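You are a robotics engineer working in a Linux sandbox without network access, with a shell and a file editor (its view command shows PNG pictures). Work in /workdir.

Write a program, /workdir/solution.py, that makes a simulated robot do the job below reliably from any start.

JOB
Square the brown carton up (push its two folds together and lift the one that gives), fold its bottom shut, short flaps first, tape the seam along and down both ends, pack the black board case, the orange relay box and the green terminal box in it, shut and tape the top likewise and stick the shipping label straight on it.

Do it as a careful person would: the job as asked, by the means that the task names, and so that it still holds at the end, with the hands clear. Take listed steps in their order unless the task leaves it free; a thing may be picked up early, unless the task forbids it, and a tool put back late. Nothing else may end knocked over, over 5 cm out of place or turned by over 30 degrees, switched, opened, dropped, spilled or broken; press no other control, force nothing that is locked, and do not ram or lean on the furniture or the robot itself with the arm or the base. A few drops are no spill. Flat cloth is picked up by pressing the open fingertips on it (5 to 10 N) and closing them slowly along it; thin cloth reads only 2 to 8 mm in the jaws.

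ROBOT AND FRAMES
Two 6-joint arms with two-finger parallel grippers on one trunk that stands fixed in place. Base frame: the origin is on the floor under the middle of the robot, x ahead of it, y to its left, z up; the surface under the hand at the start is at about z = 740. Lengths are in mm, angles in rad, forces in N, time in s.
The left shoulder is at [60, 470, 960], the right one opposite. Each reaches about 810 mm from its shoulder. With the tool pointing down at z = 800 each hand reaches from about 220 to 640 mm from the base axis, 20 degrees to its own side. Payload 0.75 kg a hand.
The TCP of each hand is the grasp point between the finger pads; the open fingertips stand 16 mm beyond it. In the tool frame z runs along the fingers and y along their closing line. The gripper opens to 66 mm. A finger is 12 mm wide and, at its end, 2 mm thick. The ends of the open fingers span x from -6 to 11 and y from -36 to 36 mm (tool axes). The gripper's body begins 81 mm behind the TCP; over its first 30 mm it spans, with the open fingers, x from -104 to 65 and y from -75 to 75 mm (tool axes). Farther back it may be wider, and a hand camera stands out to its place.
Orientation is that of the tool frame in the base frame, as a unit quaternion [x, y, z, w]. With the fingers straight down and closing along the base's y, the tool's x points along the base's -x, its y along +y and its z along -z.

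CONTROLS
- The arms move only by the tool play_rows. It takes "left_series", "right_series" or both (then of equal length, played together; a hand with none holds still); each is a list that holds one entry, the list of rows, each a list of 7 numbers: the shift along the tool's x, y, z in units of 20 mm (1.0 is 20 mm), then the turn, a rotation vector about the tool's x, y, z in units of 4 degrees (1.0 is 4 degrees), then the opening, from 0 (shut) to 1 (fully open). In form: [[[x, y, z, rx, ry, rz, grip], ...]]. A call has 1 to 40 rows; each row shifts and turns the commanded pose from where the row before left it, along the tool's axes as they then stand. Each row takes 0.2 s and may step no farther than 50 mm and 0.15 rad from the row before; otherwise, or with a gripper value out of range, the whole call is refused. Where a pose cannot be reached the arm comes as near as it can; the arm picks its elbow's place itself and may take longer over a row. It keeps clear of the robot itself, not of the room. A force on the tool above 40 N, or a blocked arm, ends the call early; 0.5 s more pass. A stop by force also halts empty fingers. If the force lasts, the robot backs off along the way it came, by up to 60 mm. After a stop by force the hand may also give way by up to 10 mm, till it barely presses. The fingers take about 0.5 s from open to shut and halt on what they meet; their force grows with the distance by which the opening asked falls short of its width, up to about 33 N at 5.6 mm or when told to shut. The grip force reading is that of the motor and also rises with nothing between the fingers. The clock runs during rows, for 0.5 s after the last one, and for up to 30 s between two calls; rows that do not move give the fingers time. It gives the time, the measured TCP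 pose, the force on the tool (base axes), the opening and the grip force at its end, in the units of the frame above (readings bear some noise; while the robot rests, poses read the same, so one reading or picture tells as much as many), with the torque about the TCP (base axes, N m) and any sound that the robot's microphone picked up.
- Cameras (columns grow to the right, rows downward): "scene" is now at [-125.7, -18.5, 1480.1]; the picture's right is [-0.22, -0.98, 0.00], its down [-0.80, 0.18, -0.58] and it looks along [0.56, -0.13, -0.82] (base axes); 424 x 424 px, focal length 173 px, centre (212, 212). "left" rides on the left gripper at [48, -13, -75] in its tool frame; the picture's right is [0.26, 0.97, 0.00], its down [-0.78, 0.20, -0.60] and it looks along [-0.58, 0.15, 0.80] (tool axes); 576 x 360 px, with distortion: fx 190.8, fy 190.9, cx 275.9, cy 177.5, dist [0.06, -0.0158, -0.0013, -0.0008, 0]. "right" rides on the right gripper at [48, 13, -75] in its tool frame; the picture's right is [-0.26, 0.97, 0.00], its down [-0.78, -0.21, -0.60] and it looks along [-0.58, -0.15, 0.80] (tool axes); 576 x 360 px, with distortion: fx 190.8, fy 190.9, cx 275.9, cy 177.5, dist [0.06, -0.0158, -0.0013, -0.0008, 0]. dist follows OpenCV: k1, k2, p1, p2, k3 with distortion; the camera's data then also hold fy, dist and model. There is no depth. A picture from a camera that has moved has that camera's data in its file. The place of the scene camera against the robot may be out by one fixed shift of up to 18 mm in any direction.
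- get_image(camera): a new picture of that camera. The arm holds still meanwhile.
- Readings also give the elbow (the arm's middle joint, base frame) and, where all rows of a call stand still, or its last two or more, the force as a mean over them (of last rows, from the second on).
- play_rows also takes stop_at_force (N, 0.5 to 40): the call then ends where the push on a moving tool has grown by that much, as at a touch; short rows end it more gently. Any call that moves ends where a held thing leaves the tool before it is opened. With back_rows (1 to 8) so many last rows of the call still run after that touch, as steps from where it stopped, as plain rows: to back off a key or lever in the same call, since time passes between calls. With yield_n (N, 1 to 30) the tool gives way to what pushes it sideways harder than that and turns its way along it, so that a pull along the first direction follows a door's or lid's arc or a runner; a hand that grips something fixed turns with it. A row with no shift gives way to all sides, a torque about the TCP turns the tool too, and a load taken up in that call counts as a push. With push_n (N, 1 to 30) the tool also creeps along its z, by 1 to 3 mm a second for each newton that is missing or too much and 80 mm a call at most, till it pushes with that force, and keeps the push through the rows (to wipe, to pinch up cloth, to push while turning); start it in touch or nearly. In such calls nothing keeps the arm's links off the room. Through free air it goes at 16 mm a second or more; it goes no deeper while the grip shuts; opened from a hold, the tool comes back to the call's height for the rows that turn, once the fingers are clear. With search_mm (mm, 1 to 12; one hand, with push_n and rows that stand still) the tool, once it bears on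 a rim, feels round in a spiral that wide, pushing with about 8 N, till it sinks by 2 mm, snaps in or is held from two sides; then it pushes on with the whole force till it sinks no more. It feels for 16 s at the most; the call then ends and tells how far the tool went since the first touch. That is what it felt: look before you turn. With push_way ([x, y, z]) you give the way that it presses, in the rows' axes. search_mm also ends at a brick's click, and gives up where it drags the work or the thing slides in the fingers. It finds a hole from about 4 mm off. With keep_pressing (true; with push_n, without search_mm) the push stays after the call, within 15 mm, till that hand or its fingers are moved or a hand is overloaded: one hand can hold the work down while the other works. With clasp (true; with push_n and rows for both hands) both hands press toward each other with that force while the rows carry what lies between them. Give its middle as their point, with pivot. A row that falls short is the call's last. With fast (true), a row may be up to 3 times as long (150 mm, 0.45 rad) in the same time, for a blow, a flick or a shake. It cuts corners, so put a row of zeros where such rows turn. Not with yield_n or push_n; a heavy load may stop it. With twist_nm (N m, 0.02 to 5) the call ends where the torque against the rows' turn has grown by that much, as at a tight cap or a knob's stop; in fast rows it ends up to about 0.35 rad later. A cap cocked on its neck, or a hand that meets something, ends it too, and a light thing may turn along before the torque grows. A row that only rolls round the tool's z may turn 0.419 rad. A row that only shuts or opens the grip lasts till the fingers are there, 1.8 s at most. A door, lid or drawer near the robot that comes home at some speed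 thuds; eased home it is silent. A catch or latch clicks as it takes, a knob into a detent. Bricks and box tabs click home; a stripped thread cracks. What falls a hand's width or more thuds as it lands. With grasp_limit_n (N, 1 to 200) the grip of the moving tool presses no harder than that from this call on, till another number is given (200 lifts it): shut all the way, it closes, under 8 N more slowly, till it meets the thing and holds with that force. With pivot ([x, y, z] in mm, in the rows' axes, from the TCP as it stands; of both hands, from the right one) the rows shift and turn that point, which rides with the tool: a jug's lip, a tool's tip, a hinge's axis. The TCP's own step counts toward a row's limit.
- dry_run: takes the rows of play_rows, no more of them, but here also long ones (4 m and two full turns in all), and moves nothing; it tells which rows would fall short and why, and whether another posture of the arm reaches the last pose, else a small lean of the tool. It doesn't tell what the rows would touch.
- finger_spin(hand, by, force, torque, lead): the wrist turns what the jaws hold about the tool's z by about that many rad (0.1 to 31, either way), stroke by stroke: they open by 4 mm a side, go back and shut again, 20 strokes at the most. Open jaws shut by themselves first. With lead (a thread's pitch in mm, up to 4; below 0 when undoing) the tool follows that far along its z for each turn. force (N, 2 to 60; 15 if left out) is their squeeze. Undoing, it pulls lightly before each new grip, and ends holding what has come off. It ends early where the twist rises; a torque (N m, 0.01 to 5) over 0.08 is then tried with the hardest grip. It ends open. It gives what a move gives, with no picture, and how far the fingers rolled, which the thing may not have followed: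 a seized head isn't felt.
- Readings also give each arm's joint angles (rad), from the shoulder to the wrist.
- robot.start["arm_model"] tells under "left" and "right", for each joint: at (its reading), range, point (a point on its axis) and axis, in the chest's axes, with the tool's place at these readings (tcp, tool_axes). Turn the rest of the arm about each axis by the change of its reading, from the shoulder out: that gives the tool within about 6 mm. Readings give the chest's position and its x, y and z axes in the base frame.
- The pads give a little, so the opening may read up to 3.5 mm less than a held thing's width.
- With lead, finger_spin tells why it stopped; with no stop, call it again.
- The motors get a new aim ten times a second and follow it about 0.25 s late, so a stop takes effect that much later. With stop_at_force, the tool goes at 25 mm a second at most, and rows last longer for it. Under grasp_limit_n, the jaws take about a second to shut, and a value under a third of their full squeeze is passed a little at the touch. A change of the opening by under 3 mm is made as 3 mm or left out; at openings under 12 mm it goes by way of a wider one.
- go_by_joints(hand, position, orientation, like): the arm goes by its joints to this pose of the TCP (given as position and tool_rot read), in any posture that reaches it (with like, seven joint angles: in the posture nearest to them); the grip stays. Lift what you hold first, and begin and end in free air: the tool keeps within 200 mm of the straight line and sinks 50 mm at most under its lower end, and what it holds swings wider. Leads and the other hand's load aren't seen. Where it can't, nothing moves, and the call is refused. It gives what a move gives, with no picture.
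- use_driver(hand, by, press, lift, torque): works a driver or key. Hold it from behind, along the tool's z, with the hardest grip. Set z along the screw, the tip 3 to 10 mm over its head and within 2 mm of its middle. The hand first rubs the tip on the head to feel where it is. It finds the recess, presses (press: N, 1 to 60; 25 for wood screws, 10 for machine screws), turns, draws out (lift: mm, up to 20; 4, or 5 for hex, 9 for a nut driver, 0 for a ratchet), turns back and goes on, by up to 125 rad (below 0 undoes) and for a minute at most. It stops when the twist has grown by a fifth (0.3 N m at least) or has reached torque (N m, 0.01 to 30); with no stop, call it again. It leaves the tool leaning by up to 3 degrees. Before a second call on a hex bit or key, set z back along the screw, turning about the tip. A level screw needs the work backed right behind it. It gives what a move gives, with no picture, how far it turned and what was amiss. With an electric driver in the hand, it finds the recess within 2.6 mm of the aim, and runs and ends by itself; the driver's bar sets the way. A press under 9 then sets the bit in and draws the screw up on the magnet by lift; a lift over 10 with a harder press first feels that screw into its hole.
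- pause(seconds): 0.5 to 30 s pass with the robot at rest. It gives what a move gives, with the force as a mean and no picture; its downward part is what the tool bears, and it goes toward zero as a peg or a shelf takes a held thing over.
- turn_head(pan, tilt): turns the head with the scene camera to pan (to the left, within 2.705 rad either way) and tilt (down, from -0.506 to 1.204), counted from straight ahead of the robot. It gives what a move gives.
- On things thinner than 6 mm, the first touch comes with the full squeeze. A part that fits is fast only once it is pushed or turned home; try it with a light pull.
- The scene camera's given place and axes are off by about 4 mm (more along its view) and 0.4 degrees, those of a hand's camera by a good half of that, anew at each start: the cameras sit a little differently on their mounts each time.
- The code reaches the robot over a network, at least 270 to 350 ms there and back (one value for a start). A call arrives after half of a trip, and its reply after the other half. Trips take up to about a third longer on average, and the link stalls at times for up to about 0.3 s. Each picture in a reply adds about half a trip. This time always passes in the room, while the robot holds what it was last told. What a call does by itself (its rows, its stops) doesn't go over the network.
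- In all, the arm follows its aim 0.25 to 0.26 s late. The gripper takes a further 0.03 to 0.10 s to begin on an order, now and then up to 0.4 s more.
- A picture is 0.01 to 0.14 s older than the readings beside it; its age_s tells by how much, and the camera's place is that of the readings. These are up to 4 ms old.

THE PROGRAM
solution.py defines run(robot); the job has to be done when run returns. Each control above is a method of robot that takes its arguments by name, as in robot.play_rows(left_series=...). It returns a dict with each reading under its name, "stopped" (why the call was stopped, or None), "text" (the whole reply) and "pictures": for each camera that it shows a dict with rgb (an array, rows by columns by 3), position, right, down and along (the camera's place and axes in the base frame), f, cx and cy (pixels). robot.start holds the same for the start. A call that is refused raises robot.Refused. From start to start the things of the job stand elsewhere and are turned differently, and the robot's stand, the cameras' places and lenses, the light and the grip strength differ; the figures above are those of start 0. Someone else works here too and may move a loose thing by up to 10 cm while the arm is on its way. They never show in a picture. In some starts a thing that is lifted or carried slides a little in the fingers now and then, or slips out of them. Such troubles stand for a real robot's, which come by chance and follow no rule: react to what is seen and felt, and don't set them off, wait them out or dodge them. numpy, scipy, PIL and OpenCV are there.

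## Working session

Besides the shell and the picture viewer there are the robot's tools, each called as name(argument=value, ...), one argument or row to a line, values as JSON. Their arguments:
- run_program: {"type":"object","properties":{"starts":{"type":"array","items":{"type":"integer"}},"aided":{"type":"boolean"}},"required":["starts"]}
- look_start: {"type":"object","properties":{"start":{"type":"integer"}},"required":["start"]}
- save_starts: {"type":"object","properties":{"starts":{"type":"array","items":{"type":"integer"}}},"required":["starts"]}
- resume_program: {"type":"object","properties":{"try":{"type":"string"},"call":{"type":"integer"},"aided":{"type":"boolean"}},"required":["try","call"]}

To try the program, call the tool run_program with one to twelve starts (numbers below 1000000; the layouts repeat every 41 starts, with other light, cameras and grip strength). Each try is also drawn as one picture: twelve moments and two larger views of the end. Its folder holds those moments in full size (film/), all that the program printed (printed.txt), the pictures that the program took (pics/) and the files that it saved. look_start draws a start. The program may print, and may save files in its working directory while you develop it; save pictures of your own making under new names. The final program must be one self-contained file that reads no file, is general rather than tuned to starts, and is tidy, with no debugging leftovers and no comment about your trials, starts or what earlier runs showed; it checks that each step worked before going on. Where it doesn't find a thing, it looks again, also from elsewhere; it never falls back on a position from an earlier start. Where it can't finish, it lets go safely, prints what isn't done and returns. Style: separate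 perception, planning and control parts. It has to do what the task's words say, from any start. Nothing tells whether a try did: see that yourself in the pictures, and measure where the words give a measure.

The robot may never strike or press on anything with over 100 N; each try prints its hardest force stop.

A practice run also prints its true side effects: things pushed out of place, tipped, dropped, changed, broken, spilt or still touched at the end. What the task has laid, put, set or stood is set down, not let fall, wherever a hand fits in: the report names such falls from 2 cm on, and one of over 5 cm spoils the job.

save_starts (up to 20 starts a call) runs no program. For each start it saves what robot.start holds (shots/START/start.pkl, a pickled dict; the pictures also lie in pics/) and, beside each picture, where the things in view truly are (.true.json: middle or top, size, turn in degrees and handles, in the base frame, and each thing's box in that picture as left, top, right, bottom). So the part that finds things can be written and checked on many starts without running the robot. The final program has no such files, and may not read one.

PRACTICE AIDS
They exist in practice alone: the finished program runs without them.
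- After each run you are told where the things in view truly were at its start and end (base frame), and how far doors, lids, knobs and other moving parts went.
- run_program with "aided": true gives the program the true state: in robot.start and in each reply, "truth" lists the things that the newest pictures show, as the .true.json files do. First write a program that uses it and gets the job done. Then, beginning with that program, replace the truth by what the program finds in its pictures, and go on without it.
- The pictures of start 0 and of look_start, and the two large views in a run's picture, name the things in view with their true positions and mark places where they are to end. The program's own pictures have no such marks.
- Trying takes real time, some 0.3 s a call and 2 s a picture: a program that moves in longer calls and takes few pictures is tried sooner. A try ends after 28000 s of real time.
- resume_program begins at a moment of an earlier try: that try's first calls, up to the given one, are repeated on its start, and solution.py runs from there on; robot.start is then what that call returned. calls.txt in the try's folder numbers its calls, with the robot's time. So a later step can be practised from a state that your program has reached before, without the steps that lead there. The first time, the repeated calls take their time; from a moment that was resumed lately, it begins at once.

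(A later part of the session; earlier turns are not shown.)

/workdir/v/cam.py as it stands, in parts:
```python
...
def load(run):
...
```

```bash
cd /workdir && cat src/vision.py src/see.py src/plan.py
```

```text
# ---------------------------------------------------------------- perception: cameras and outlines
class View:
    """A picture and the camera that took it."""

    def __init__(self, picture, arm=None):
        self.rgb = cv2.GaussianBlur(np.asarray(picture["rgb"], np.float32), (0, 0), 0.7)
        self.focal = vec(picture["f"], picture.get("fy", picture["f"]))
        self.centre = vec(picture["cx"], picture["cy"])
        self.dist = np.array(picture.get("dist", np.zeros(5)), float)
        self.given = Pose(picture["position"], axes(picture["along"], x=np.array(picture["right"], float)))
        self.hand, self.pose = None, self.given
        if arm is not None:
            self.hand, self.q_read = arm.hand, arm.q_read
            self.on_tool = tool_pose(arm.hand, arm.q_read).inv() @ self.given
            self.pose = self.calibrated(arm.zero, arm.mount)
        self.value = self.rgb.mean(2)
        self.warmth = self.rgb[..., 0] - self.rgb[..., 2]

    def calibrated(self, zero, mount):
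        return tool_pose(self.hand, self.q_read + zero) @ self.on_tool @ mount

    def project(self, points, pose=None):
        pose = pose or self.pose
        c = (points - pose.p) @ pose.R
        depth = np.maximum(c[..., 2], 1e-3)
        x, y = c[..., 0] / depth, c[..., 1] / depth
        k1, k2, p1, p2, k3 = self.dist
        r2 = np.minimum(x * x + y * y, 4.2)
        gain = 1 + r2 * (k1 + r2 * (k2 + r2 * k3))
        bent = np.stack([x * gain + 2 * p1 * x * y + p2 * (r2 + 2 * x * x),
                         y * gain + p1 * (r2 + 2 * y * y) + 2 * p2 * x * y], -1)
        return np.clip(self.centre + self.focal * bent, -1e4, 1e4)

    def sample(self, image, uv):
        """The image at these pixels; nan outside the picture."""
        return ndimage.map_coordinates(image, [uv[..., 1], uv[..., 0]], order=1, cval=np.nan)

    def from_above(self, height, scale=2.0):
        """The picture as a map of the bench, right for what lies at that height; and each cell's place."""
        x, y = np.meshgrid(np.arange(150, 850, scale), np.arange(-850, 450, scale), indexing="ij")
        places = np.stack([x, y, np.full_like(x, height)], -1)
        uv = self.project(places).astype(np.float32)
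        return cv2.remap(self.rgb, uv[..., 0], uv[..., 1], cv2.INTER_LINEAR), places


def rays_hit(blocks, eye, points, limit=np.inf):
    """Whether the rays from the eye through the points meet a block (pose, half size); limit 1 is at the point."""
    hit = np.zeros(len(points), bool)
    for pose, half in blocks:
        origin, way = pose.inv() @ eye, (points - eye) @ pose.R
        way[np.abs(way) < 1e-9] = 1e-9
        a, b = (-half - origin) / way, (half - origin) / way
        enter, leave = np.minimum(a, b).max(1), np.maximum(a, b).min(1)
        hit |= (enter < leave) & (enter < limit) & (leave > 0)
    return hit


class Outline:
    """Points on the outline of a group of blocks as an eye sees it, each tied to its block."""

    def __init__(self, blocks, eye, spacing=6.0):
        found = []
        for index, (pose, half) in enumerate(blocks):
            origin = pose.inv() @ eye
            for a, side_b, side_c in itertools.product(range(3), (-1, 1), (-1, 1)):
                b, c = (a + 1) % 3, (a + 2) % 3
                sees_b, sees_c = side_b * origin[b] > half[b], side_c * origin[c] > half[c]
                if half[a] < spacing or sees_b == sees_c:
                    continue
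                count = int(2 * half[a] / spacing)
                local = np.zeros((count, 3))
                local[:, a] = half[a] * ((2 * np.arange(count) + 1) / count - 1)
                local[:, b], local[:, c] = side_b * half[b], side_c * half[c]
                out = np.cross(np.eye(3)[a], local - origin)
                out *= (np.sign(side_b * out[:, b] + side_c * out[:, c]) / np.linalg.norm(out, axis=1))[:, None]
                breadth = 2 * half[c if sees_b else b] * np.abs(out[:, c if sees_b else b])
                found.append(np.column_stack([np.full(count, index), local, pose @ local, out @ pose.R.T,
                                              np.tile(pose.R[:, a], (count, 1)), breadth, np.full(count, half[c if sees_b else b])]))
        found = np.vstack(found)
        points, out = found[:, 4:7], found[:, 7:10]
        distance = np.linalg.norm(points - eye, axis=1)[:, None]
        found = found[~rays_hit(blocks, eye, points + 0.3 * out) & ~rays_hit(blocks, eye, points + 0.02 * distance * out)]
        self.index, self.local, self.points = found[:, 0].astype(int), found[:, 1:4], found[:, 4:7]
        self.out, self.along = found[:, 7:10], found[:, 10:13]
        self.rim = np.where(found[:, 14] < 4, found[:, 13], 0)      # how broad a board's cut edge shows beside it

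    def moved(self, blocks):
        R, p = np.array([pose.R for pose, _ in blocks]), np.array([pose.p for pose, _ in blocks])
        return np.einsum("nij,nj->ni", R[self.index], self.local) + p[self.index]


def find_edges(view, pose, outline, reach):
    """Near each outline point, the place where brown card ends: pixels, normals, and which were found."""
    uv = view.project(outline.points, pose)
    tangent = view.project(outline.points + 0.5 * outline.along, pose) - uv
    normal = tangent[:, ::-1] * vec(-1, 1) / (np.linalg.norm(tangent, axis=1)[:, None] + 1e-9)
    normal *= np.sign(((view.project(outline.points + 0.5 * outline.out, pose) - uv) * normal).sum(1))[:, None]
    steps = np.arange(-reach - 3, reach + 3.01, 0.5)
    line = uv[:, None] + normal[:, None] * steps[None, :, None]
    warmth, value = view.sample(view.warmth, line), view.sample(view.value, line)
    fall = np.nan_to_num(warmth[:, :-4] - warmth[:, 4:], nan=-1)
    fall[:, :4] = fall[:, -4:] = -1
    n, i = np.arange(len(uv)), np.clip(fall.argmax(1), 1, fall.shape[1] - 4)
    before, peak, after = fall[n, i - 1], fall[n, i], fall[n, i + 1]
    offset = steps[i + 2] + 0.25 * (before - after) / np.minimum(before - 2 * peak + after, -1e-6)
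    inner, outer = np.maximum(i - 3, 0), i + 7
    found = ((peak > 12) & (before > 0) & (after > 0) & (warmth[n, inner] > 15) & (warmth[n, outer] < 8)
             & (value[n, outer] > 60) & ((outline.points - pose.p) @ pose.R[:, 2] > 20))
    return uv + normal * offset[:, None], normal, found


def fit_outline(views, model, guess, spread, cameras=None, reaches=(12, 8, 5, 3), start=None):
    """Fit model(parameters) -> blocks to the card's outline in the views.

    spread is how far each parameter may be off the guess. Gives the parameters, their uncertainty and, for each
    view, how many outline points agree."""
    cameras = cameras or (lambda _: [view.pose for view in views])
    x = np.zeros(len(guess)) if start is None else (start - guess) / spread
    for reach in reaches:
        blocks, matches = model(guess + x * spread), []
        for view, pose in zip(views, cameras(guess + x * spread)):
            outline = Outline(blocks, pose.p)
            uv, normal, found = find_edges(view, pose, outline, reach)
            blur = view.focal[0] * outline.rim / np.linalg.norm(outline.points - pose.p, axis=1)
            matches.append((outline, uv, normal, found / (1 + 2 * blur)))

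        def misses(x):
            blocks = model(guess + x * spread)
            return [((view.project(outline.moved(blocks), pose) - uv) * normal).sum(1) * weight
                    for view, pose, (outline, uv, normal, weight) in zip(views, cameras(guess + x * spread), matches)]

        scale = reach / 6
        for _ in range(4):
            miss = np.concatenate(misses(x))
            slopes = np.column_stack([np.concatenate(misses(x + 1e-3 * e)) - miss for e in np.eye(len(x))]) / 1e-3
            trust = 1 / (1 + (miss / scale) ** 2) / (1 + scale) ** 2
            information = slopes.T @ (trust[:, None] * slopes) + np.eye(len(x))
            x = x - np.linalg.solve(information, slopes.T @ (trust * miss) + x)
    agree = [int(((np.abs(miss) < weight) & (weight > 0)).sum()) for miss, (*_, weight) in zip(misses(x), matches)]
    return guess + x * spread, spread * np.sqrt(np.diag(np.linalg.inv(information))), agree
# ---------------------------------------------------------------- perception: the things on the bench
ZERO_SPREAD = np.radians(vec(2, 2, 2, 4, 3, 3))
MOUNT_SPREAD = vec(2.3, 2.3, 4, 0.25, 0.25, 0.25)


def small_pose(x):
    return Pose(x[:3], from_rotvec(np.radians(x[3:])))


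def card_score(rgb):
    """+1 for the colour of card, 0 for what is too dark to tell, -1 for other colours."""
    r, g, b = np.moveaxis(rgb + 1, -1, 0)
    card = (b / r > 0.36) & (b / r < 0.8) & (g / r > 0.68) & (g / r < 0.95)
    return np.where(rgb.max(-1) < 55, 0, np.where(card, 1, -1)).astype(np.float32)


def find_flat_carton(view):
    """x, y and turn of the flat carton, roughly; None if it isn't seen."""
    scale = 4.0
    rgb, places = view.from_above(BENCH + 10, scale)
    score, best = card_score(rgb), (0.0, None)
    centre = vec(score.shape[1], score.shape[0]) / 2
    for yaw in np.arange(-180, 0, 2.0):
        to_map = cv2.getRotationMatrix2D(tuple(centre), 90 + yaw, 1.0)
        turned = cv2.warpAffine(score, to_map, (score.shape[1], score.shape[1]), flags=cv2.WARP_INVERSE_MAP | cv2.INTER_LINEAR)
        mean = cv2.blur(turned, (int(370 / scale) | 1, int(246 / scale) | 1), borderType=cv2.BORDER_CONSTANT)
        _, top, _, spot = cv2.minMaxLoc(mean)
        if top > best[0]:
            column, row = to_map @ vec(*spot, 1)
            middle = places[0, 0] + scale * vec(row, column, 0)
            best = (top, np.r_[(middle - 75 * rot(Z, yaw) @ X)[:2], yaw])
    return best[1] if best[0] > 0.6 else None


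def calibrate_arms(views, flat, known=None):
    """Joint zeros and camera mounts of both arms, and the flat carton's place, from hand pictures of it."""
    guess = np.r_[flat, np.zeros(24)]
    spread = np.r_[15, 15, 3, ZERO_SPREAD, MOUNT_SPREAD, ZERO_SPREAD, MOUNT_SPREAD]
    part = lambda p, hand: (p[3:9], small_pose(p[9:15])) if hand == "left" else (p[15:21], small_pose(p[21:27]))
    cameras = lambda p: [view.calibrated(*part(p, view.hand)) for view in views]
    p, doubt, agree = fit_outline(views, lambda p: flat_blocks(*p[:3]), guess, spread, cameras,
                                  (36, 28, 20, 14, 10, 6, 4, 3), known)
    return p, doubt, agree, {hand: part(p, hand) for hand in HANDS}
# ---------------------------------------------------------------- planning: room for the arms
def block(low, high):
    low, high = np.array(low, float), np.array(high, float)
    return Pose((low + high) / 2), (high - low) / 2


def _grid(*ranges):
    return np.array(list(itertools.product(*(np.linspace(*r) for r in ranges))))


BENCH_BLOCK = block((200, -1500, 600), (1100, 600, BENCH))
PLATE_BLOCK = block((-200, -640, 770), (180, 640, 835))
FINGER_POINTS = np.vstack([_grid((-back, fore, 2), (0, thick, 2), (z, z, 1)) for z, back, fore, thick in
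                           ((16, 4, 8, 2), (-4, 11, 15, 8), (-24, 18, 22, 14), (-45, 25, 30, 20), (-68, 25, 28, 24))])
PALM_POINTS = np.vstack([_grid((-20, 20, 2), (-75, 75, 7), (-81, -105, 2)), _grid((45, 68, 2), (-28, 28, 3), (-72, -95, 2)),
                         _grid((-104, -40, 3), (-25, 25, 2), (-90, -150, 3)), _grid((-32, 32, 2), (-32, 32, 2), (-130, -220, 4))])
CAMERA = {hand: Pose((48, 13 * s, -75), axes(vec(-0.58, -0.15 * s, 0.8), x=vec(-0.26 * s, 0.97, 0)))
          for hand, s in SENSE.items()}


def hand_points(opening, fingers=True):
    """Points on the hand's skin, in the tool frame."""
    finger = FINGER_POINTS + opening / 2 * Y
    return np.vstack([PALM_POINTS, finger, finger * vec(1, -1, 1)]) if fingers else PALM_POINTS


def arm_points(hand, q, skin):
    """Points on the hand, given in the tool frame, and along the forearm; and the girth of each."""
    elbow, wrist, tool = arm_chain(hand, q)
    forearm = elbow + np.linspace(0, 1, 7)[:, None] * (wrist - elbow)
    return np.vstack([tool @ skin, forearm]), np.r_[np.zeros(len(skin)), np.full(7, 38.0)]


def distances(points, blocks):
    """How far each point is from the nearest block; below zero inside one."""
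    R, p, half = (np.array(part) for part in zip(*((pose.R, pose.p, half) for pose, half in blocks)))
    beyond = np.abs((points[None] - p[:, None]) @ R) - half[:, None]
    return (np.linalg.norm(np.maximum(beyond, 0), axis=2) + np.minimum(beyond.max(2), 0)).min(0)


def arm_blocks(hand, q):
    """Blocks that hold a whole arm."""
    elbow, wrist, tool = arm_chain(hand, q)
    blocks = [(tool @ pose, half) for pose, half in (block((-25, -58, -81), (30, 58, 16)), block((-20, -75, -105), (68, 75, -72)),
                                                     block((-104, -32, -225), (32, 32, -90)))]
    for a, b in ((SHOULDER[hand], elbow), (elbow, wrist)):
        blocks.append((Pose((a + b) / 2, axes(b - a, x=vec(0.6, 0.7, 0.1))), vec(38, 38, np.linalg.norm(b - a) / 2 + 20)))
    return blocks


def clearance(hand, q, skin, blocks):
    points, girth = arm_points(hand, q, skin)
    return (distances(points, blocks) - girth).min()


def find_route(hand, start, end, skin, blocks, margin=25.0):
    """Joint angles to go through from start to end, clear of the blocks; nearer only close to either end."""
    near = [min(margin, clearance(hand, q, skin, blocks) - 3) for q in (start, end)]
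    ends = [tool_pose(hand, q).p for q in (start, end)]

    def clear(a, b):
        count = int(np.abs((b - a) * JOINT_PACE).max() * 1.5) + 2
        for t in np.random.default_rng(0).permutation(np.linspace(0, 1, count)):
            q = a + t * (b - a)
            place = tool_pose(hand, q).p
            need = min(margin, *(least + 0.1 * np.linalg.norm(place - p) for least, p in zip(near, ends)))
            if clearance(hand, q, skin, blocks) < need:
                return False
        return True

    if clear(start, end):
        return [end]
    random = np.random.default_rng(1)

    def nearby(q):
        while True:
            pose = tool_pose(hand, q + random.normal(size=6) * random.uniform(0, 0.3)).backed(random.uniform(0, 100))
            via = solve_arm(hand, pose.shifted(random.uniform(0, 200) * Z), q)
            if usable(via):
                return via

    cost = lambda way: sum(np.linalg.norm((b - a) * JOINT_PACE) for a, b in zip([start] + way, way))
    ways = [[nearby(start + random.uniform() * (end - start)), end] for _ in range(80)]
    ways += [[nearby(start), nearby(end), end] for _ in range(300)]
    for way in sorted(ways, key=cost):
        if all(clear(a, b) for a, b in zip([start] + way, way)):
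            return way
    raise Trouble("no clear way for the %s arm" % hand)


def usable(q, room=0.1):
    return joint_room(q) > room and q[4] > room + 0.05


def posture(hand, pose):
    """The joint angles for a pose with the wrist bent the usual way, or None."""
    q = solve_arm(hand, pose)
    if q is not None and q[4] < 0:
        q[3:] = wrap(q[3] + np.pi, 2 * np.pi), -q[4], wrap(q[5] + np.pi, 2 * np.pi)
    return q


def finger_blocks(tool, opening=OPEN):
    return [(tool @ Pose((2, side * (opening / 2 + 12), -36)), vec(22, 12, 52)) for side in (-1, 1)]


def in_sight(hand, tool, points, opening=OPEN):
    """Which points a hand's camera sees past its own fingers."""
    camera = tool @ CAMERA[hand]
    c = camera.inv() @ points
    framed = (np.abs(c[:, 0]) < 1.2 * c[:, 2]) & (np.abs(c[:, 1]) < 0.8 * c[:, 2])
    return framed & ~rays_hit(finger_blocks(tool, opening), camera.p, points, 1)


def calibration_postures(hand, start, blank, obstacles, count=8):
    """Postures from which the flat carton tells most about the joints' zeros and the camera's mount."""
    rim = blank @ np.array([(s, v, 5) for s in np.linspace(-110, 260, 7) for v in (-124, 124)]
                           + [(s, v, 5) for s in (-110, 260) for v in (-80, -27, 27, 80)])
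    across = np.array([blank.R[:, 1]] * 14 + [blank.R[:, 0]] * 8)
    random, options = np.random.default_rng(2), []
    for _ in range(6000):
        eye = blank @ vec(75, 0, 0) + random.uniform((-220, -300, 170), (150, 420, 380))
        sight = blank @ vec(75, 0, 0) + random.normal(size=3) * vec(50, 50, 0) - eye
        tool = Pose(eye, axes(sight, x=random.normal(size=3))) @ CAMERA[hand].inv()
        q = posture(hand, tool)
        if not usable(q, 0.25) or abs(q[3]) > 2 or abs(q[5]) > 2.5:
            continue
        seen = in_sight(hand, tool, rim)
        if seen.sum() < 13 or clearance(hand, q, hand_points(OPEN), obstacles) < 50:
            continue

        def bearings(x):
            c = (tool_pose(hand, q + x[:6] * ZERO_SPREAD) @ CAMERA[hand] @ small_pose(x[6:] * MOUNT_SPREAD)).inv() @ (
                rim[seen] + np.array([0 * across[seen], across[seen]]))
            return 190 * c[..., :2] / c[..., 2:]

        at, beside = bearings(np.zeros(12))
        normal = (beside - at) / np.linalg.norm(beside - at, axis=1)[:, None]
        slopes = np.column_stack([((bearings(1e-3 * e)[0] - at) * normal).sum(1) for e in np.eye(12)]) / 1e-3
        options.append((q, slopes.T @ slopes))
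        if len(options) == 150:
            break
    if len(options) < count:
        raise Trouble("the %s hand cannot look at the carton" % hand)
    information, chosen = np.eye(12), []
    for _ in range(count):
        q, gain = options.pop(int(np.argmax([np.linalg.slogdet(information + gain)[1] for _, gain in options])))
        information = information + gain
        chosen.append(q)
    tour = [start]
    while chosen:
        tour.append(chosen.pop(int(np.argmin([np.abs((q - tour[-1]) * JOINT_PACE).max() for q in chosen]))))
    return tour[1:]


def follow(hand, poses, first=None):
    """Joint angles along a list of poses, for each way of holding the wrist, and the room (rad) that each leaves."""
    fine = [poses[0]] + [a.toward(b, share) for a, b in zip(poses, poses[1:])
                         for count in [int(max(a.gap(b)[0] / 40, a.gap(b)[1] / 8)) + 1]
                         for share in np.arange(1, count + 1) / count]
    options = []
    for near in [first] if first is not None else (vec(0, 0, 0, 0, 1, 0), vec(0, 0, 0, np.pi, -1, np.pi)):
        path = [solve_arm(hand, fine[0], near)]
        if path[0] is not None and first is None:
            if path[0][4] * near[4] < 0:
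                path[0][3:] = path[0][3] + np.pi, -path[0][4], path[0][5] + np.pi
            path[0][[3, 5]] = wrap(path[0][[3, 5]], 2 * np.pi)
        for pose in fine[1:]:
            if path[-1] is not None:
                path.append(solve_arm(hand, pose, path[-1]))
        room = min(map(joint_room, path))
        if room > 0:
            room = min(room, min(abs(q[4]) for q in path) - 0.1)
        options.append((room, path))
    return max(options, key=lambda option: option[0])
```

```bash
cd /workdir && cat src/replay.py src/dev.py exp/sq.py exp/e15.py v/lib.py v/show.py
```

```text
import pickle, glob, os, json
class Replay:
    """dev only: records replies; replays the first calls of an earlier try"""
    def __init__(s,robot,run=None,call=0):
        s.robot=robot; s.n=0; s.call=call; s.old=[]; s.out=open('calls.pkl','wb') if robot is not None else open(os.devnull,'wb')
        s.Refused=robot.Refused if robot is not None else RuntimeError
        if run:
            f=open(glob.glob('/workdir/runs/%s*/calls.pkl'%run)[0],'rb')
            try:
                while len(s.old)<=call: s.old.append(pickle.load(f))
            except EOFError: pass
            s.start=s.old[0][2]
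        else: s.start=robot.start
        pickle.dump(('start',{},s.start),s.out); s.out.flush(); s.warned=False
    def __getattr__(s,name):
        def f(**kw):
            if s.n<s.call:
                if s.n+1>=len(s.old): raise SystemExit('end of record')
                n0,k0,r=s.old[s.n+1]
                if n0!=name: raise SystemExit('replay: call %d is %s, was %s'%(s.n+1,name,n0))
                if not s.warned and name=='play_rows':
                    for k in kw:
                        if k.endswith('series') and (k not in k0 or np.shape(kw[k])!=np.shape(k0[k]) or np.abs(np.array(kw[k])-k0[k]).max()>.02): print('replay differs from call',s.n+1); s.warned=True; break
                kw=k0
            elif s.robot is None: raise SystemExit('end of record')
            else: r=getattr(s.robot,name)(**kw)
            s.n+=1; pickle.dump((name,kw,r),s.out); s.out.flush()
            return r
        return f
import json, pickle, os, time, glob
np.set_printoptions(precision=1,suppress=True,linewidth=200)
LOG=open('log.txt','w'); RECF=open('recs.pkl','wb')
def log(*a): print(*a,file=LOG,flush=True)
I_=lambda v:'('+' '.join('%.0f'%x for x in v)+')'
_Rig=Rig
class Rig(_Rig):
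    quiet=False
    def __init__(s,robot):
        s.T={}; s.said={}; s.last=robot.start; s.seen=set(); s.note(robot.start); s.tag=''; _Rig.__init__(s,robot)
    @property
    def n(s): return s.robot.n
    def note(s,r):
        for t in r.get('truth') or []: s.T[t['name']]=t
        s.seen={t['name'] for t in r.get('truth') or []}
    def state(s):
        o=''
        for n in sorted(s.seen):
            t=s.T[n]
            if 'now' in t and n!='brown carton back wall' and (abs(t['now'])>2 or n=='brown carton left wall'): o+=' '+''.join(w[0] for w in n.split()[2:-1]).upper()+('w=%.1f' if 'wall' in n else '=%.0f')%t['now']
        for n in ('brown carton','blue tape gun'):
            if n in s.seen:
                t=s.T[n]; d=' |%s %s y%d t%s'%(n.split()[-1],I_(t['centre']),t['yaw'],t.get('tilt'))
                if s.said.get(n)!=d: o+=d
                s.said[n]=d
        return o
    def call(s,name,**kw):
        r=_Rig.call(s,name,**kw); s.note(r)
        if name=='get_image':
            c=kw['camera']; rec=dict(n=s.n,cam=c,tag=s.tag,pic=r['pictures'][c],truth=r.get('truth'),last={k:v for k,v in s.last.items() if k not in ('pictures','truth','text')})
            if c!='scene': a=s.arms[c]; rec['cal']=(a.zero,a.mount.p,a.mount.R)
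            rec['q']={h:a.q for h,a in s.arms.items()}
            pickle.dump(rec,RECF); RECF.flush(); s.tag=''
            if not s.quiet: log('#%d pic'%s.n,c,rec['tag'])
            return r
        s.last=r
        extra=[l for l in r['text'].split('\n') if not l.startswith(('time_s','left_','right_','chest','head','left joints','right joints','stops so far','stopped in'))]
        o='#%d'%s.n
        for h,a in s.arms.items():
            if h+'_series' in kw or kw.get('hand')==h:
                m=a.pose; o+=' %s%s e%s%.0f F%s'%(h[0].upper(),I_(m.p),I_(m.p-a.target.p),m.gap(a.target)[1],I_(a.force))+(' g%.1f'%a.gap if 0.3<a.gap<65 else '')
        if not s.quiet or extra or r['stopped']: log(o,s.state(),*[e[:200] for e in extra],(r['stopped'] or '')[:70])
        return r
    def pic(s,*cams,tag=''):
        for c in cams: s.tag=tag; v=s.look(c)
        return v
    def travel(s,h,pose,blocks=(),skin=None,margin=25,rest=0):
        a=s.arms[h]; q=pose if isinstance(pose,np.ndarray) else posture(h,pose); o=s.arms['left' if h=='right' else 'right']
        if joint_room(q)<0: raise Trouble('unreachable %s %s %s'%(h,pose.p,q))
        return s.swing(**{h:find_route(h,a.goal,q,hand_points(a.opening) if skin is None else skin,[BENCH_BLOCK,PLATE_BLOCK,*arm_blocks(o.hand,o.goal),*blocks],margin)},rest=rest)
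def look_pose(h,eye,target,down): return Pose(eye,axes(np.asarray(target,float)-eye,y=down))@CAMERA[h].inv()
def tip(p,z,x=None,y=None,at=(2,0,16)):
    R=axes(z,x=x,y=y); return Pose(p-R@vec(*at),R)
def carton_true(b):
    """frame inside the front wall (x to right fold, y to top flaps, z inward) and opening angle"""
    T=b.T; c=vec(*T['brown carton']['centre']); A=[];Bv=[]
    for n,v in (('front bottom flap',-X),('front top flap',X),('back bottom flap',X),('back top flap',-X),('left wall',-Y),('back wall',-Y)):
        n='brown carton '+n
        if n in b.seen: A.append(v); Bv.append(T[n]['axis'])
    R=Rotation.align_vectors(Bv,A)[0].as_matrix()
    return Pose(c+1.6*R[:,2],R),T['brown carton left wall']['now']
def box_true(b):
    F,th=carton_true(b); return Pose(F@vec(75*np.cos(np.radians(th)),0,75*np.sin(np.radians(th))),F.R),th
def gun_true(b,guess):
    from scipy.optimize import least_squares
    t=b.T['blue tape gun']; c=vec(*t['centre']); h=vec(*t['handles'][0])-c
    def f(w):
        R=from_rotvec(w)@guess
        return np.r_[R@vec(-93.7,-16.4,0)-h,(np.degrees(np.arccos(np.clip(R[2,2],-1,1)))-t['tilt'])*1.5,w*.3]
    return Pose(c,from_rotvec(least_squares(f,np.zeros(3)).x)@guess)
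PARK=vec(-.1,-.55,1.5,0,1.5,0)
HIGH=[block((200,-1500,600),(1100,600,820)),block((620,-500,700),(900,100,1010))]
def calibrate(b,cache=True):
    key='/workdir/cal/%s.pkl'%'_'.join('%.0f'%x for x in b.robot.start['left_position']+b.robot.start['right_position'])
    if cache and os.path.exists(key):
        p=pickle.load(open(key,'rb'))
        for h,o in (('left',3),('right',15)): b.arms[h].calibrate(p[o:o+6],small_pose(p[o+6:o+12]))
        return p
    b.quiet=True
    b.swing(left=[PARK],right=[PARK]); flat=find_flat_carton(b.look('scene')); views=[]
    for h in HANDS:
        for q in calibration_postures(h,b.arms[h].goal,lying(*flat),HIGH+[PLATE_BLOCK]):
            b.travel(h,q,HIGH,margin=45,rest=1); views.append(b.look(h))
        b.travel(h,PARK,HIGH,margin=45)
    t=time.time(); p,doubt,agree,parts=calibrate_arms(views,flat)
    log('flat',flat,p[:3],b.T.get('brown carton'),agree,time.time()-t)
    for h,o in (('left',3),('right',15)): log(h,np.degrees(p[o:o+6]).round(2).tolist(),p[o+6:o+12].round(2).tolist(),'sd',np.degrees(doubt[o:o+6]).round(2).tolist(),doubt[o+6:o+9]); b.arms[h].calibrate(*parts[h])
    try: pickle.dump(p,open(key,'wb'))
    except OSError as e: log(e)
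    b.quiet=False
    return p
def square(b,C,shift=40,pics=False,top=143,hold=0):
    """C: frame on the table under the front wall's middle"""
    v=C.R[:,1]; S=C.R[:,0]
    def L(s,z,til=25): return tip(C@vec(s,0,z),rot(v,-til)@-Z,x=-v)
    def fork(s,z,t=30,g=66):
        R=axes(rot(v,t)@-Z,x=-v); side=1 if R[2,1]<0 else -1
        return Pose(C@vec(s,0,z)-R@vec(2,side*g/2,16),R)
    def P(*c):
        if pics: b.pic(*c)
    b.travel('left',L(-125,70),HIGH[1:]); b.travel('right',fork(280,80),HIGH[1:])
    b.move(left=(L(-122,14),0),right=(fork(272,20),66),pace=12)
    b.move(left=L(-120,3),right=fork(270,9),pace=4); b.settle('left','right')
    b.move(left=L(-112,3),right=fork(260,9),pace=4)
    b.move(left=18*S,right=-18*S)
    def at(th,f,down=0):
        a=np.radians(th); sh=np.interp(th,[15,75],[0,shift]); k=vec(110+150*np.cos(a),3.2+150*np.sin(a)); d=C.R@unit(vec(k[0]+110,0,k[1]))
        back=np.interp(th,[85,110,145],[0,90,160])
        return (L(-112+sh-back-np.interp(th,[30,85],[0,3]),np.interp(th,[20,60,90,120],[3,5,5,30]),np.interp(th,[40,80],[25,38])),f*S*np.interp(th,[75,90],[1,0])),(fork(k[0]+sh,k[1]),-f*d-down*Z)
    for grp in (((8,18,0),),((15,16,0),),((25,12,0),),((35,8,0),(45,6,0),(60,5,0)),((75,5,0),(85,5,3),(95,4,5),(105,4,3),(115,4,2)),[(t,4,1) for t in np.linspace(120,top,4)]):
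        w=[at(*g) for g in grp]; b.move(left=[x[0] for x in w],right=[x[1] for x in w],pace=10)
    for k in range(hold): b.call('pause',seconds=5)
    P('scene')
    b.move(right=[at(t,f)[1] for t,f in zip(np.linspace(top-8,top-56,5),(3,2,1,0,0))],pace=8)
    b.move(left=L(-220,90,38),right=fork(150+shift,190),pace=15)
    P('scene')
def clasp(G,t,gap=0,push=0,op=40):
    """G: x along the clasp, y closing axis, z the side the hands lean to; origin between the contacts"""
    o={}
    for h in HANDS:
        n=-SENSE[h]*G.R[:,0]; R=axes(n*np.cos(np.radians(t))-G.R[:,2]*np.sin(np.radians(t)),x=-G.R[:,2])
        lead=vec(2-6*np.tanh(t/8),0,16)
        o[h]=(Pose(G.p-n*(113.2+gap)-R@lead,R),op,push*n)
    return o
def ways(l): return {h:[x[h] for x in l] for h in HANDS}
def standup(b,B,spot):
    G=B@Pose((0,0,35))
    c=clasp(G,25,35)
    b.move(**{h:(c[h][0].shifted(30*Z),40) for h in HANDS}); b.move(**c); b.settle(*HANDS)
    b.move(**clasp(G,25),pace=6); b.move(**clasp(G,25,0,6))
    end=Pose((*spot[:2],740+124),rot(Z,spot[2])@rot(X,-90))
    def at(u,t,up):
        P=B.toward(end,u); a=np.radians(90*u); P.p[2]=740+up+124*np.sin(a)+78.2*np.cos(a); return clasp(P@Pose((0,0,35)),t,0,6)
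    b.move(**at(0,25,12),pace=6)
    for us in ((.1,.2,.3,.4,.5),(.6,.7,.8,.9,1)): b.move(**ways([at(u,25-45*u,12) for u in us]),pace=12); b.pic('scene')
    b.move(**at(1,-20,0),pace=4)
    G=end@Pose((0,0,35)); b.move(**clasp(G,-20)); b.move(**clasp(G,-20,30),pace=8)
    return end
def truebox(b,d):
    B,th=box_true(b); log('box',B.p+d,np.degrees(rotvec(B.R@rot(Z,90))),th); return B.shifted(d)
def standup2(b,B,spot,th,let=True):
    """B box frame lying; right hand pinches the back bottom flap"""
    a=np.radians(-52); z=vec(np.sin(a),np.cos(a),0); grip=Pose(vec(25+75*np.cos(np.radians(th)),-124+17,75*np.sin(np.radians(th))+1.6)-16*z,axes(z,x=-Y))
    P=B@grip
    end=Pose((*spot[:2],740+124),rot(Z,spot[2])@rot(X,-90))
    def at(u,up):
        Q=B.toward(end,u); a=np.radians(90*u); Q.p[2]=740+up+124*np.sin(a)+78.2*np.cos(a)
        sag=(48*np.cos(a)+75*np.sin(a))/75*6*min(1,up/12)
        return Q@grip.turned(rot(X,-sag),vec(0,-48,76.6))
    pre=P.shifted(-20*B.R[:,1]).backed(20)
    room,path=follow('right',[pre,P]+[at(u,20) for u in np.linspace(0,1,5)]); log(room,path[0])
    b.move(left=b.left.target.shifted(vec(0,80,60)),right=30)
    b.travel('right',path[0],carton_blocks(B@Pose((0,0,-75)),th)+HIGH,margin=30); b.settle('right'); b.pic('right')
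    b.move(right=P,pace=8); b.settle('right'); b.move(right=0,rest=3)
    b.move(right=at(0,20),pace=6)
    for us in ((.1,.2,.3,.4,.5),(.6,.7,.8,.9,1)): b.move(right=[at(u,20) for u in us],pace=12); b.pic('scene')
    b.move(right=[at(1,12),at(1,0)],pace=4)
    if not let: return end
    b.move(right=30,rest=2); b.move(right=b.right.target.shifted(50*Z),pace=10)
    return end
exec(open('/workdir/exp/sq.py').read())
def run(robot):
    b=Rig(robot); p=calibrate(b); b.swing(left=[PARK],right=[PARK])
    d=np.r_[p[:2]-b.T['brown carton']['centre'][:2],0]; s17=p[0]>400
    square(b,Pose((*p[:2],740),rot(Z,p[2])),pics=True,top=143 if s17 else 135,hold=0 if s17 else 3)
    B=truebox(b,d); standup2(b,B,(375,-140,-90),85,False); B=truebox(b,d)
    c=B.p+44.4*Z+B.R[:,0]*9; c[2]=908.4
    def T(h,phi,r,off):
        n=-SENSE[h]*B.R[:,0]; a=np.radians(phi); t=np.radians(np.interp(phi,[0,90,130],[45,25,18]))
        u=n*np.sin(a)+Z*np.cos(a); w=-n*np.cos(a)+Z*np.sin(a)
        return tip(c+off*B.R[:,2]-n*111.6+r*u+w*6,n*np.sin(t)-Z*np.cos(t),x=-n),0
    h='left'
    b.travel(h,T(h,-25,65,35)[0],carton_blocks(B@Pose((0,0,-75)))+HIGH); b.move(left=0); b.settle(h)
    for x in ((0,65,35),(5,65,35),(10,65,35),(20,65,35),(30,62,30),(15,65,30),(0,65,30),(-10,65,30),(45,60,20),(60,55,10),(75,50,0),(90,45,0)): b.move(left=T(h,*x),pace=6)
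    b.pic('scene')
    for x in ((75,50,0),(60,55,0),(45,60,0),(20,60,0),(60,50,0),(90,35,0),(105,30,0),(120,28,0),(130,28,0)): b.move(left=T(h,*x),pace=6)
    b.pic('scene')
    for x in ((100,35,0),(75,50,0),(45,60,0)): b.move(left=T(h,*x),pace=6)
    b.pic('scene','left')
import sys; sys.path.insert(0,'/workdir/v')
from cam import load,save
from truth import truth
import pickle,glob,time
for _f in open('/workdir/src/ORDER').read().split(): exec(compile(open('/workdir/src/%s.py'%_f).read(),_f,'exec'))
np.set_printoptions(precision=2,suppress=True,linewidth=200)
def view_of(r,zero=None,mount=None):
    arm=None
    if r['cam']!='scene':
        arm=Arm(r['cam'],r['last'])
        if zero is None and 'cal' in r: zero,mount=r['cal'][0],Pose(*r['cal'][1:])
        if zero is not None: arm.calibrate(zero,mount)
    return View(r['pic'],arm)
def start(s): return pickle.load(open(f'/workdir/shots/{s}/start.pkl','rb'))
__all__=[k for k in list(globals()) if not k.startswith('__')]
import sys,pickle,glob,numpy as np,cv2
# show.py run cols scale [indices]
sys.path.insert(0,'/workdir/v')
from cam import load
run=sys.argv[1]; rec=load(run); cols=int(sys.argv[2]); sc=float(sys.argv[3])
idx=range(len(rec))
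if len(sys.argv)>4:
    idx=[]
    for a in sys.argv[4:]:
        if ':' in a: x,y=a.split(':'); idx+=list(range(len(rec)))[slice(int(x) if x else None,int(y) if y else None)]
        elif a.lstrip('-').isdigit(): idx.append(int(a)%len(rec))
        else: idx+=[i for i,r in enumerate(rec) if a in r['tag'] or a==r['cam']]
W,H=int(576*sc),int(360*sc); ims=[]
for i in idx:
    r=rec[i]; p=r['pic']; im=p['rgb']
    if isinstance(im,bytes): im=cv2.imdecode(np.frombuffer(im,np.uint8),1)
    if r['cam']=='scene':
        d=np.array([400,-150,850.])-p['position']; z=d@p['along']; u=p['cx']+p['f']*(d@p['right'])/z; v=p['cy']+p['f']*(d@p['down'])/z
        k=W/(p['f']*1000/z); M=np.array([[k,0,W/2-k*u],[0,k,H/2-k*v]]); im=cv2.warpAffine(im,M,(W,H),flags=cv2.INTER_CUBIC)
    else:
        im=cv2.resize(im[::-1,::-1] if p['down'][2]>-.3 else im,(W,H),interpolation=cv2.INTER_CUBIC if sc>1 else cv2.INTER_AREA)
    im=np.ascontiguousarray(im); cv2.putText(im,f"{i} #{r['n']} {r['cam'][0]} {r['tag']}",(4,14),0,.5,(255,255,0),1,cv2.LINE_AA); ims.append(im)
while len(ims)%cols: ims.append(np.zeros((H,W,3),np.uint8))
cv2.imwrite('v/a.png',np.vstack([np.hstack(ims[i:i+cols]) for i in range(0,len(ims),cols)])[:,:,::-1]); print(run,len(rec))
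```

View /workdir/start0/pics/000_scene.png

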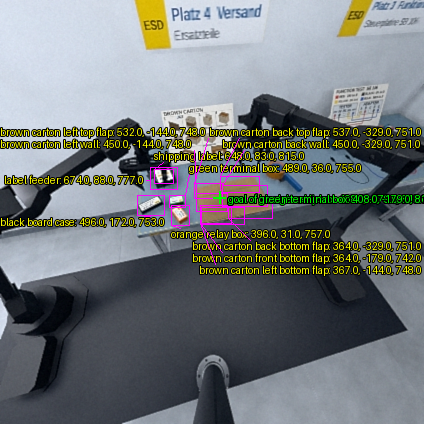

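```bash
cd /workdir && ./lg 30 024 | cut -c1-220; ls runs/024*; ls runs/024*/film; cat shots/0/pics/*scene*.true.json | python3 -c "
import json,sys
d=json.load(sys.stdin)
for t in (d if isinstance(d,list) else d.get('things',d)): print(t)"
```

```text
20:21:58
runs/024_start17
#30 pic scene 
#31 R(458 -186 1004) e(-0 -2 4)2 F(-8 -1 -2) g2.4  Lw=83.5 Rw=83.5 |carton (301 -138 889) y-91 t92 
#32 pic scene 
#33 R(453 -184 990) e(2 0 9)1 F(9 3 1) g2.4  Lw=83.5 Rw=83.5 |carton (302 -136 868) y-91 t90 
box [ 376.5 -143.1  867.6] [ 2.7 90.   0.9] 83.5
#34 L(415 1 984) e(0 -0 1)1 F(-9 10 -2)  Lw=83.1 Rw=83.1 |carton (302 -135 868) y-91 t90 
#35 L(415 1 984) e(1 -0 0)0 F(-8 10 -2)  Lw=83.0 Rw=83.0 
#36 L(417 -25 991) e(3 0 0)0 F(-11 11 -2)  Lw=82.8 Rw=82.8 
#37 L(418 -30 991) e(4 2 0)1 F(-10 12 -2)  LB=3 Lw=82.7 Rw=82.7 |carton (302 -136 867) y-91 t90 
#38 L(421 -34 991) e(7 4 0)1 F(-11 12 -2)  LB=6 Lw=82.9 Rw=82.9 |carton (302 -137 867) y-91 t90 
#39 L(422 -45 990) e(9 5 1)1 F(-12 14 -2)  LB=10 Lw=88.3 Rw=88.3 |carton (302 -154 867) y-91 t90 
#40 L(417 -54 983) e(9 5 1)1 F(-13 17 -3)  LB=11 Lw=97.9 Rw=97.9 |carton (305 -181 867) y-91 t90 
#41 L(410 -45 992) e(2 -1 2)0 F(14 -15 1)  LB=3 Lw=97.9 Rw=97.9 |carton (304 -181 867) y-91 t90 
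#42 L(410 -27 993) e(1 -1 2)0 F(12 -14 1)  Lw=97.9 Rw=97.9 |carton (303 -181 867) y-90 t90 
#43 L(410 -16 992) e(1 -1 2)1 F(13 -12 -0)  Lw=97.9 Rw=97.9 |carton (303 -181 867) y-91 t90 
#44 L(403 -70 973) e(5 2 1)0 F(-12 18 -3)  LB=8 Lw=112.7 Rw=112.7 |carton (314 -221 865) y-92 t90 
#45 L(391 -78 959) e(3 1 0)0 F(-4 8 1)  LB=8 Lw=115.9 Rw=115.9 |carton (318 -230 864) y-92 t89 
#46 L(380 -82 946) e(3 -0 1)0 F(-11 17 -3)  LB=4 Lw=117.4 Rw=117.4 |carton (321 -235 864) y-91 t89 
#47 L(381 -80 935) e(3 1 2)1 F(-13 20 -2)  LB=4 Lw=118.0 Rw=118.0 |carton (322 -236 864) y-92 t89 
#48 pic scene 
#49 L(379 -83 943) e(1 -1 -2)0 F(12 -17 -1)  LB=4 Lw=118.5 Rw=118.5 |carton (323 -237 864) y-91 t89 
#50 L(378 -81 960) e(0 -3 2)1 F(12 -17 -0)  LB=2 Lw=118.3 Rw=118.3 |carton (323 -236 864) y-91 t89 
#51 L(378 -73 975) e(0 -2 2)1 F(14 -17 1)  Lw=115.0 Rw=115.0 |carton (318 -227 864) y-91 t89 
#52 L(379 -50 986) e(0 -3 2)0 F(12 -14 1)  Lw=101.0 Rw=101.0 |carton (306 -192 864) y-91 t89 
#53 L(381 -73 956) e(3 2 -0)0 F(-12 17 -4)  LB=5 Lw=113.2 Rw=113.2 |carton (316 -224 864) y-91 t89 
#54 L(381 -72 934) e(3 -1 2)0 F(2 -2 4)  LB=4 Lw=113.3 Rw=113.3 
#55 L(380 -68 927) e(2 -1 2)1 F(-8 13 -1)  LB=3 Lw=113.2 Rw=113.2 
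#56 L(381 -65 920) e(3 -1 1)0 F(-12 18 -2)  LB=3 Lw=113.1 Rw=113.1 |carton (316 -223 864) y-91 t89 
#57 L(380 -64 915) e(2 -1 1)1 F(-12 18 -2)  LB=3 Lw=113.1 Rw=113.1 
#58 pic scene 
#59 L(382 -71 925) e(4 1 -1)0 F(5 -6 -4)  LB=5 Lw=113.6 Rw=113.6 |carton (317 -225 864) y-91 t89 
#60 L(381 -81 944) e(3 0 -1)0 F(12 -17 0)  LB=4 Lw=118.6 Rw=118.6 |carton (323 -237 864) y-91 t89 
#61 L(380 -73 975) e(2 -2 3)1 F(14 -18 1)  LB=2 Lw=115.3 Rw=115.3 |carton (318 -228 864) y-91 t89 
#62 pic scene 
#63 pic left 
calls.pkl
calls.txt
film
film.png
log.txt
pics
printed.txt
recs.pkl
solution.py
00_52s.png
01_61s.png
02_75s.png
03_82s.png
04_87s.png
05_99s.png
06_106s.png
07_112s.png
08_120s.png
09_126s.png
10_137s.png
11_138s.png
{'name': 'brown carton', 'centre': [450.0, -179.0, 742.0], 'size': [220.0, 96.0, 4.0], 'yaw': -90.0, 'tilt': 0, 'foot_top_z': [740.0, 743.0]}
{'name': 'black board case', 'centre': [496.0, 172.0, 753.0], 'size': [120.0, 54.0, 26.0], 'yaw': -68.0, 'tilt': 0, 'foot_top_z': [740.0, 766.0], 'box': [137, 195, 164, 215]}
{'name': 'brown carton inside', 'top': [408.0, -179.0, 818.0], 'size': [208.0, 138.0], 'yaw': -90.0}
{'name': 'orange relay box', 'centre': [396.0, 31.0, 757.0], 'size': [82.0, 50.0, 34.0], 'yaw': 24.0, 'tilt': 0, 'foot_top_z': [740.0, 774.0], 'box': [171, 205, 189, 225]}
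{'name': 'green terminal box', 'centre': [489.0, 36.0, 755.0], 'size': [72.0, 46.0, 30.0], 'yaw': -88.0, 'tilt': 0, 'foot_top_z': [740.0, 770.0], 'box': [169, 195, 185, 207]}
{'name': 'shipping label', 'centre': [648.0, 83.0, 815.0], 'size': [76.0, 114.0, 0.0], 'yaw': -78.0, 'tilt': 0, 'foot_top_z': [814.0, 816.0], 'box': [154, 169, 173, 183]}
{'name': 'brown carton back bottom flap', 'centre': [364.0, -329.0, 751.0], 'handles': [[334.0, -365.0, 751.0]], 'moves': 'turns', 'axis': [0.0, -1.0, 0.0], 'pivot': [402.0, -329.0, 751.0], 'now': 0.0, 'shut_open': [90.0, 0.0], 'box': [228, 198, 272, 218]}
{'name': 'brown carton back wall', 'centre': [450.0, -329.0, 751.0], 'moves': 'turns', 'axis': [-1.0, 0.0, 0.0], 'pivot': [451.0, -439.0, 749.0], 'now': 178.0, 'shut_open': [90.0, 0.0], 'box': [222, 185, 267, 206]}
{'name': 'brown carton front bottom flap', 'centre': [364.0, -179.0, 742.0], 'handles': [[334.0, -144.0, 742.0]], 'moves': 'turns', 'axis': [0.0, 1.0, 0.0], 'pivot': [402.0, -179.0, 742.0], 'now': 0.0, 'shut_open': [90.0, 0.0], 'box': [201, 207, 244, 224]}
{'name': 'brown carton left bottom flap', 'centre': [367.0, -144.0, 748.0], 'handles': [[338.0, -168.0, 749.0]], 'moves': 'turns', 'axis': [0.0, -1.0, 0.03], 'pivot': [406.0, -144.0, 748.0], 'now': 0.0, 'shut_open': [90.0, 0.0], 'box': [200, 205, 231, 223]}
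{'name': 'brown carton left wall', 'centre': [450.0, -144.0, 748.0], 'moves': 'turns', 'axis': [-1.0, 0.0, 0.0], 'pivot': [450.0, -219.0, 749.0], 'now': 2.0, 'shut_open': [90.0, 0.0], 'box': [196, 193, 227, 211]}
{'name': 'brown carton back top flap', 'centre': [537.0, -329.0, 751.0], 'handles': [[566.0, -329.0, 751.0]], 'moves': 'turns', 'axis': [0.0, 1.0, 0.0], 'pivot': [499.0, -329.0, 751.0], 'now': 0.0, 'shut_open': [90.0, 0.0], 'box': [220, 176, 259, 192]}
{'name': 'brown carton front top flap', 'centre': [536.0, -179.0, 742.0], 'handles': [[566.0, -179.0, 742.0]], 'moves': 'turns', 'axis': [0.0, -1.0, 0.0], 'pivot': [498.0, -179.0, 742.0], 'now': 0.0, 'shut_open': [90.0, 0.0]}
{'name': 'brown carton left top flap', 'centre': [532.0, -144.0, 748.0], 'handles': [[562.0, -144.0, 748.0]], 'moves': 'turns', 'axis': [0.0, 1.0, -0.03], 'pivot': [494.0, -144.0, 748.0], 'now': 0.0, 'shut_open': [90.0, 0.0], 'box': [194, 183, 222, 198]}
{'name': 'label feeder', 'centre': [674.0, 88.0, 777.0], 'size': [120.0, 118.0, 75.0], 'yaw': -78.0, 'tilt': 0, 'foot_top_z': [740.0, 815.0], 'box': [150, 167, 177, 189]}
```

```bash
cd /workdir && ls runs; ls start0 start0/pics pics 2>/dev/null | head -40; cat runs/024*/printed.txt | head; cat start0/pics/*.json | head -60 | cut -c1-200 | head -5
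```

```text
002_start1
004_start0
005_start3
006_start5
007_start7
008_start7
009_start7
010_start7
011_start7
012_start7
013_start48
013_start7
014_start34
015_start34
016_start17
016_start34
017_start17
017_start34
018_start17
018_start34
019_start17
019_start34
020_start17
020_start34
021_start17
022_start17
023_start17
024_start17
pics:

start0:
pics

start0/pics:
000_left.json
000_left.png
000_right.json
000_right.png
000_scene.json
000_scene.png
{"position": [295.6, 70.0, 1113.0], "right": [-0.2514, 0.9678, 0.0132], "down": [0.7829, 0.1953, 0.5907], "along": [0.5691, 0.1589, -0.8068], "f": 190.8, "cx": 275.9, "cy": 177.5, "fy": 190.9, "dist":
```

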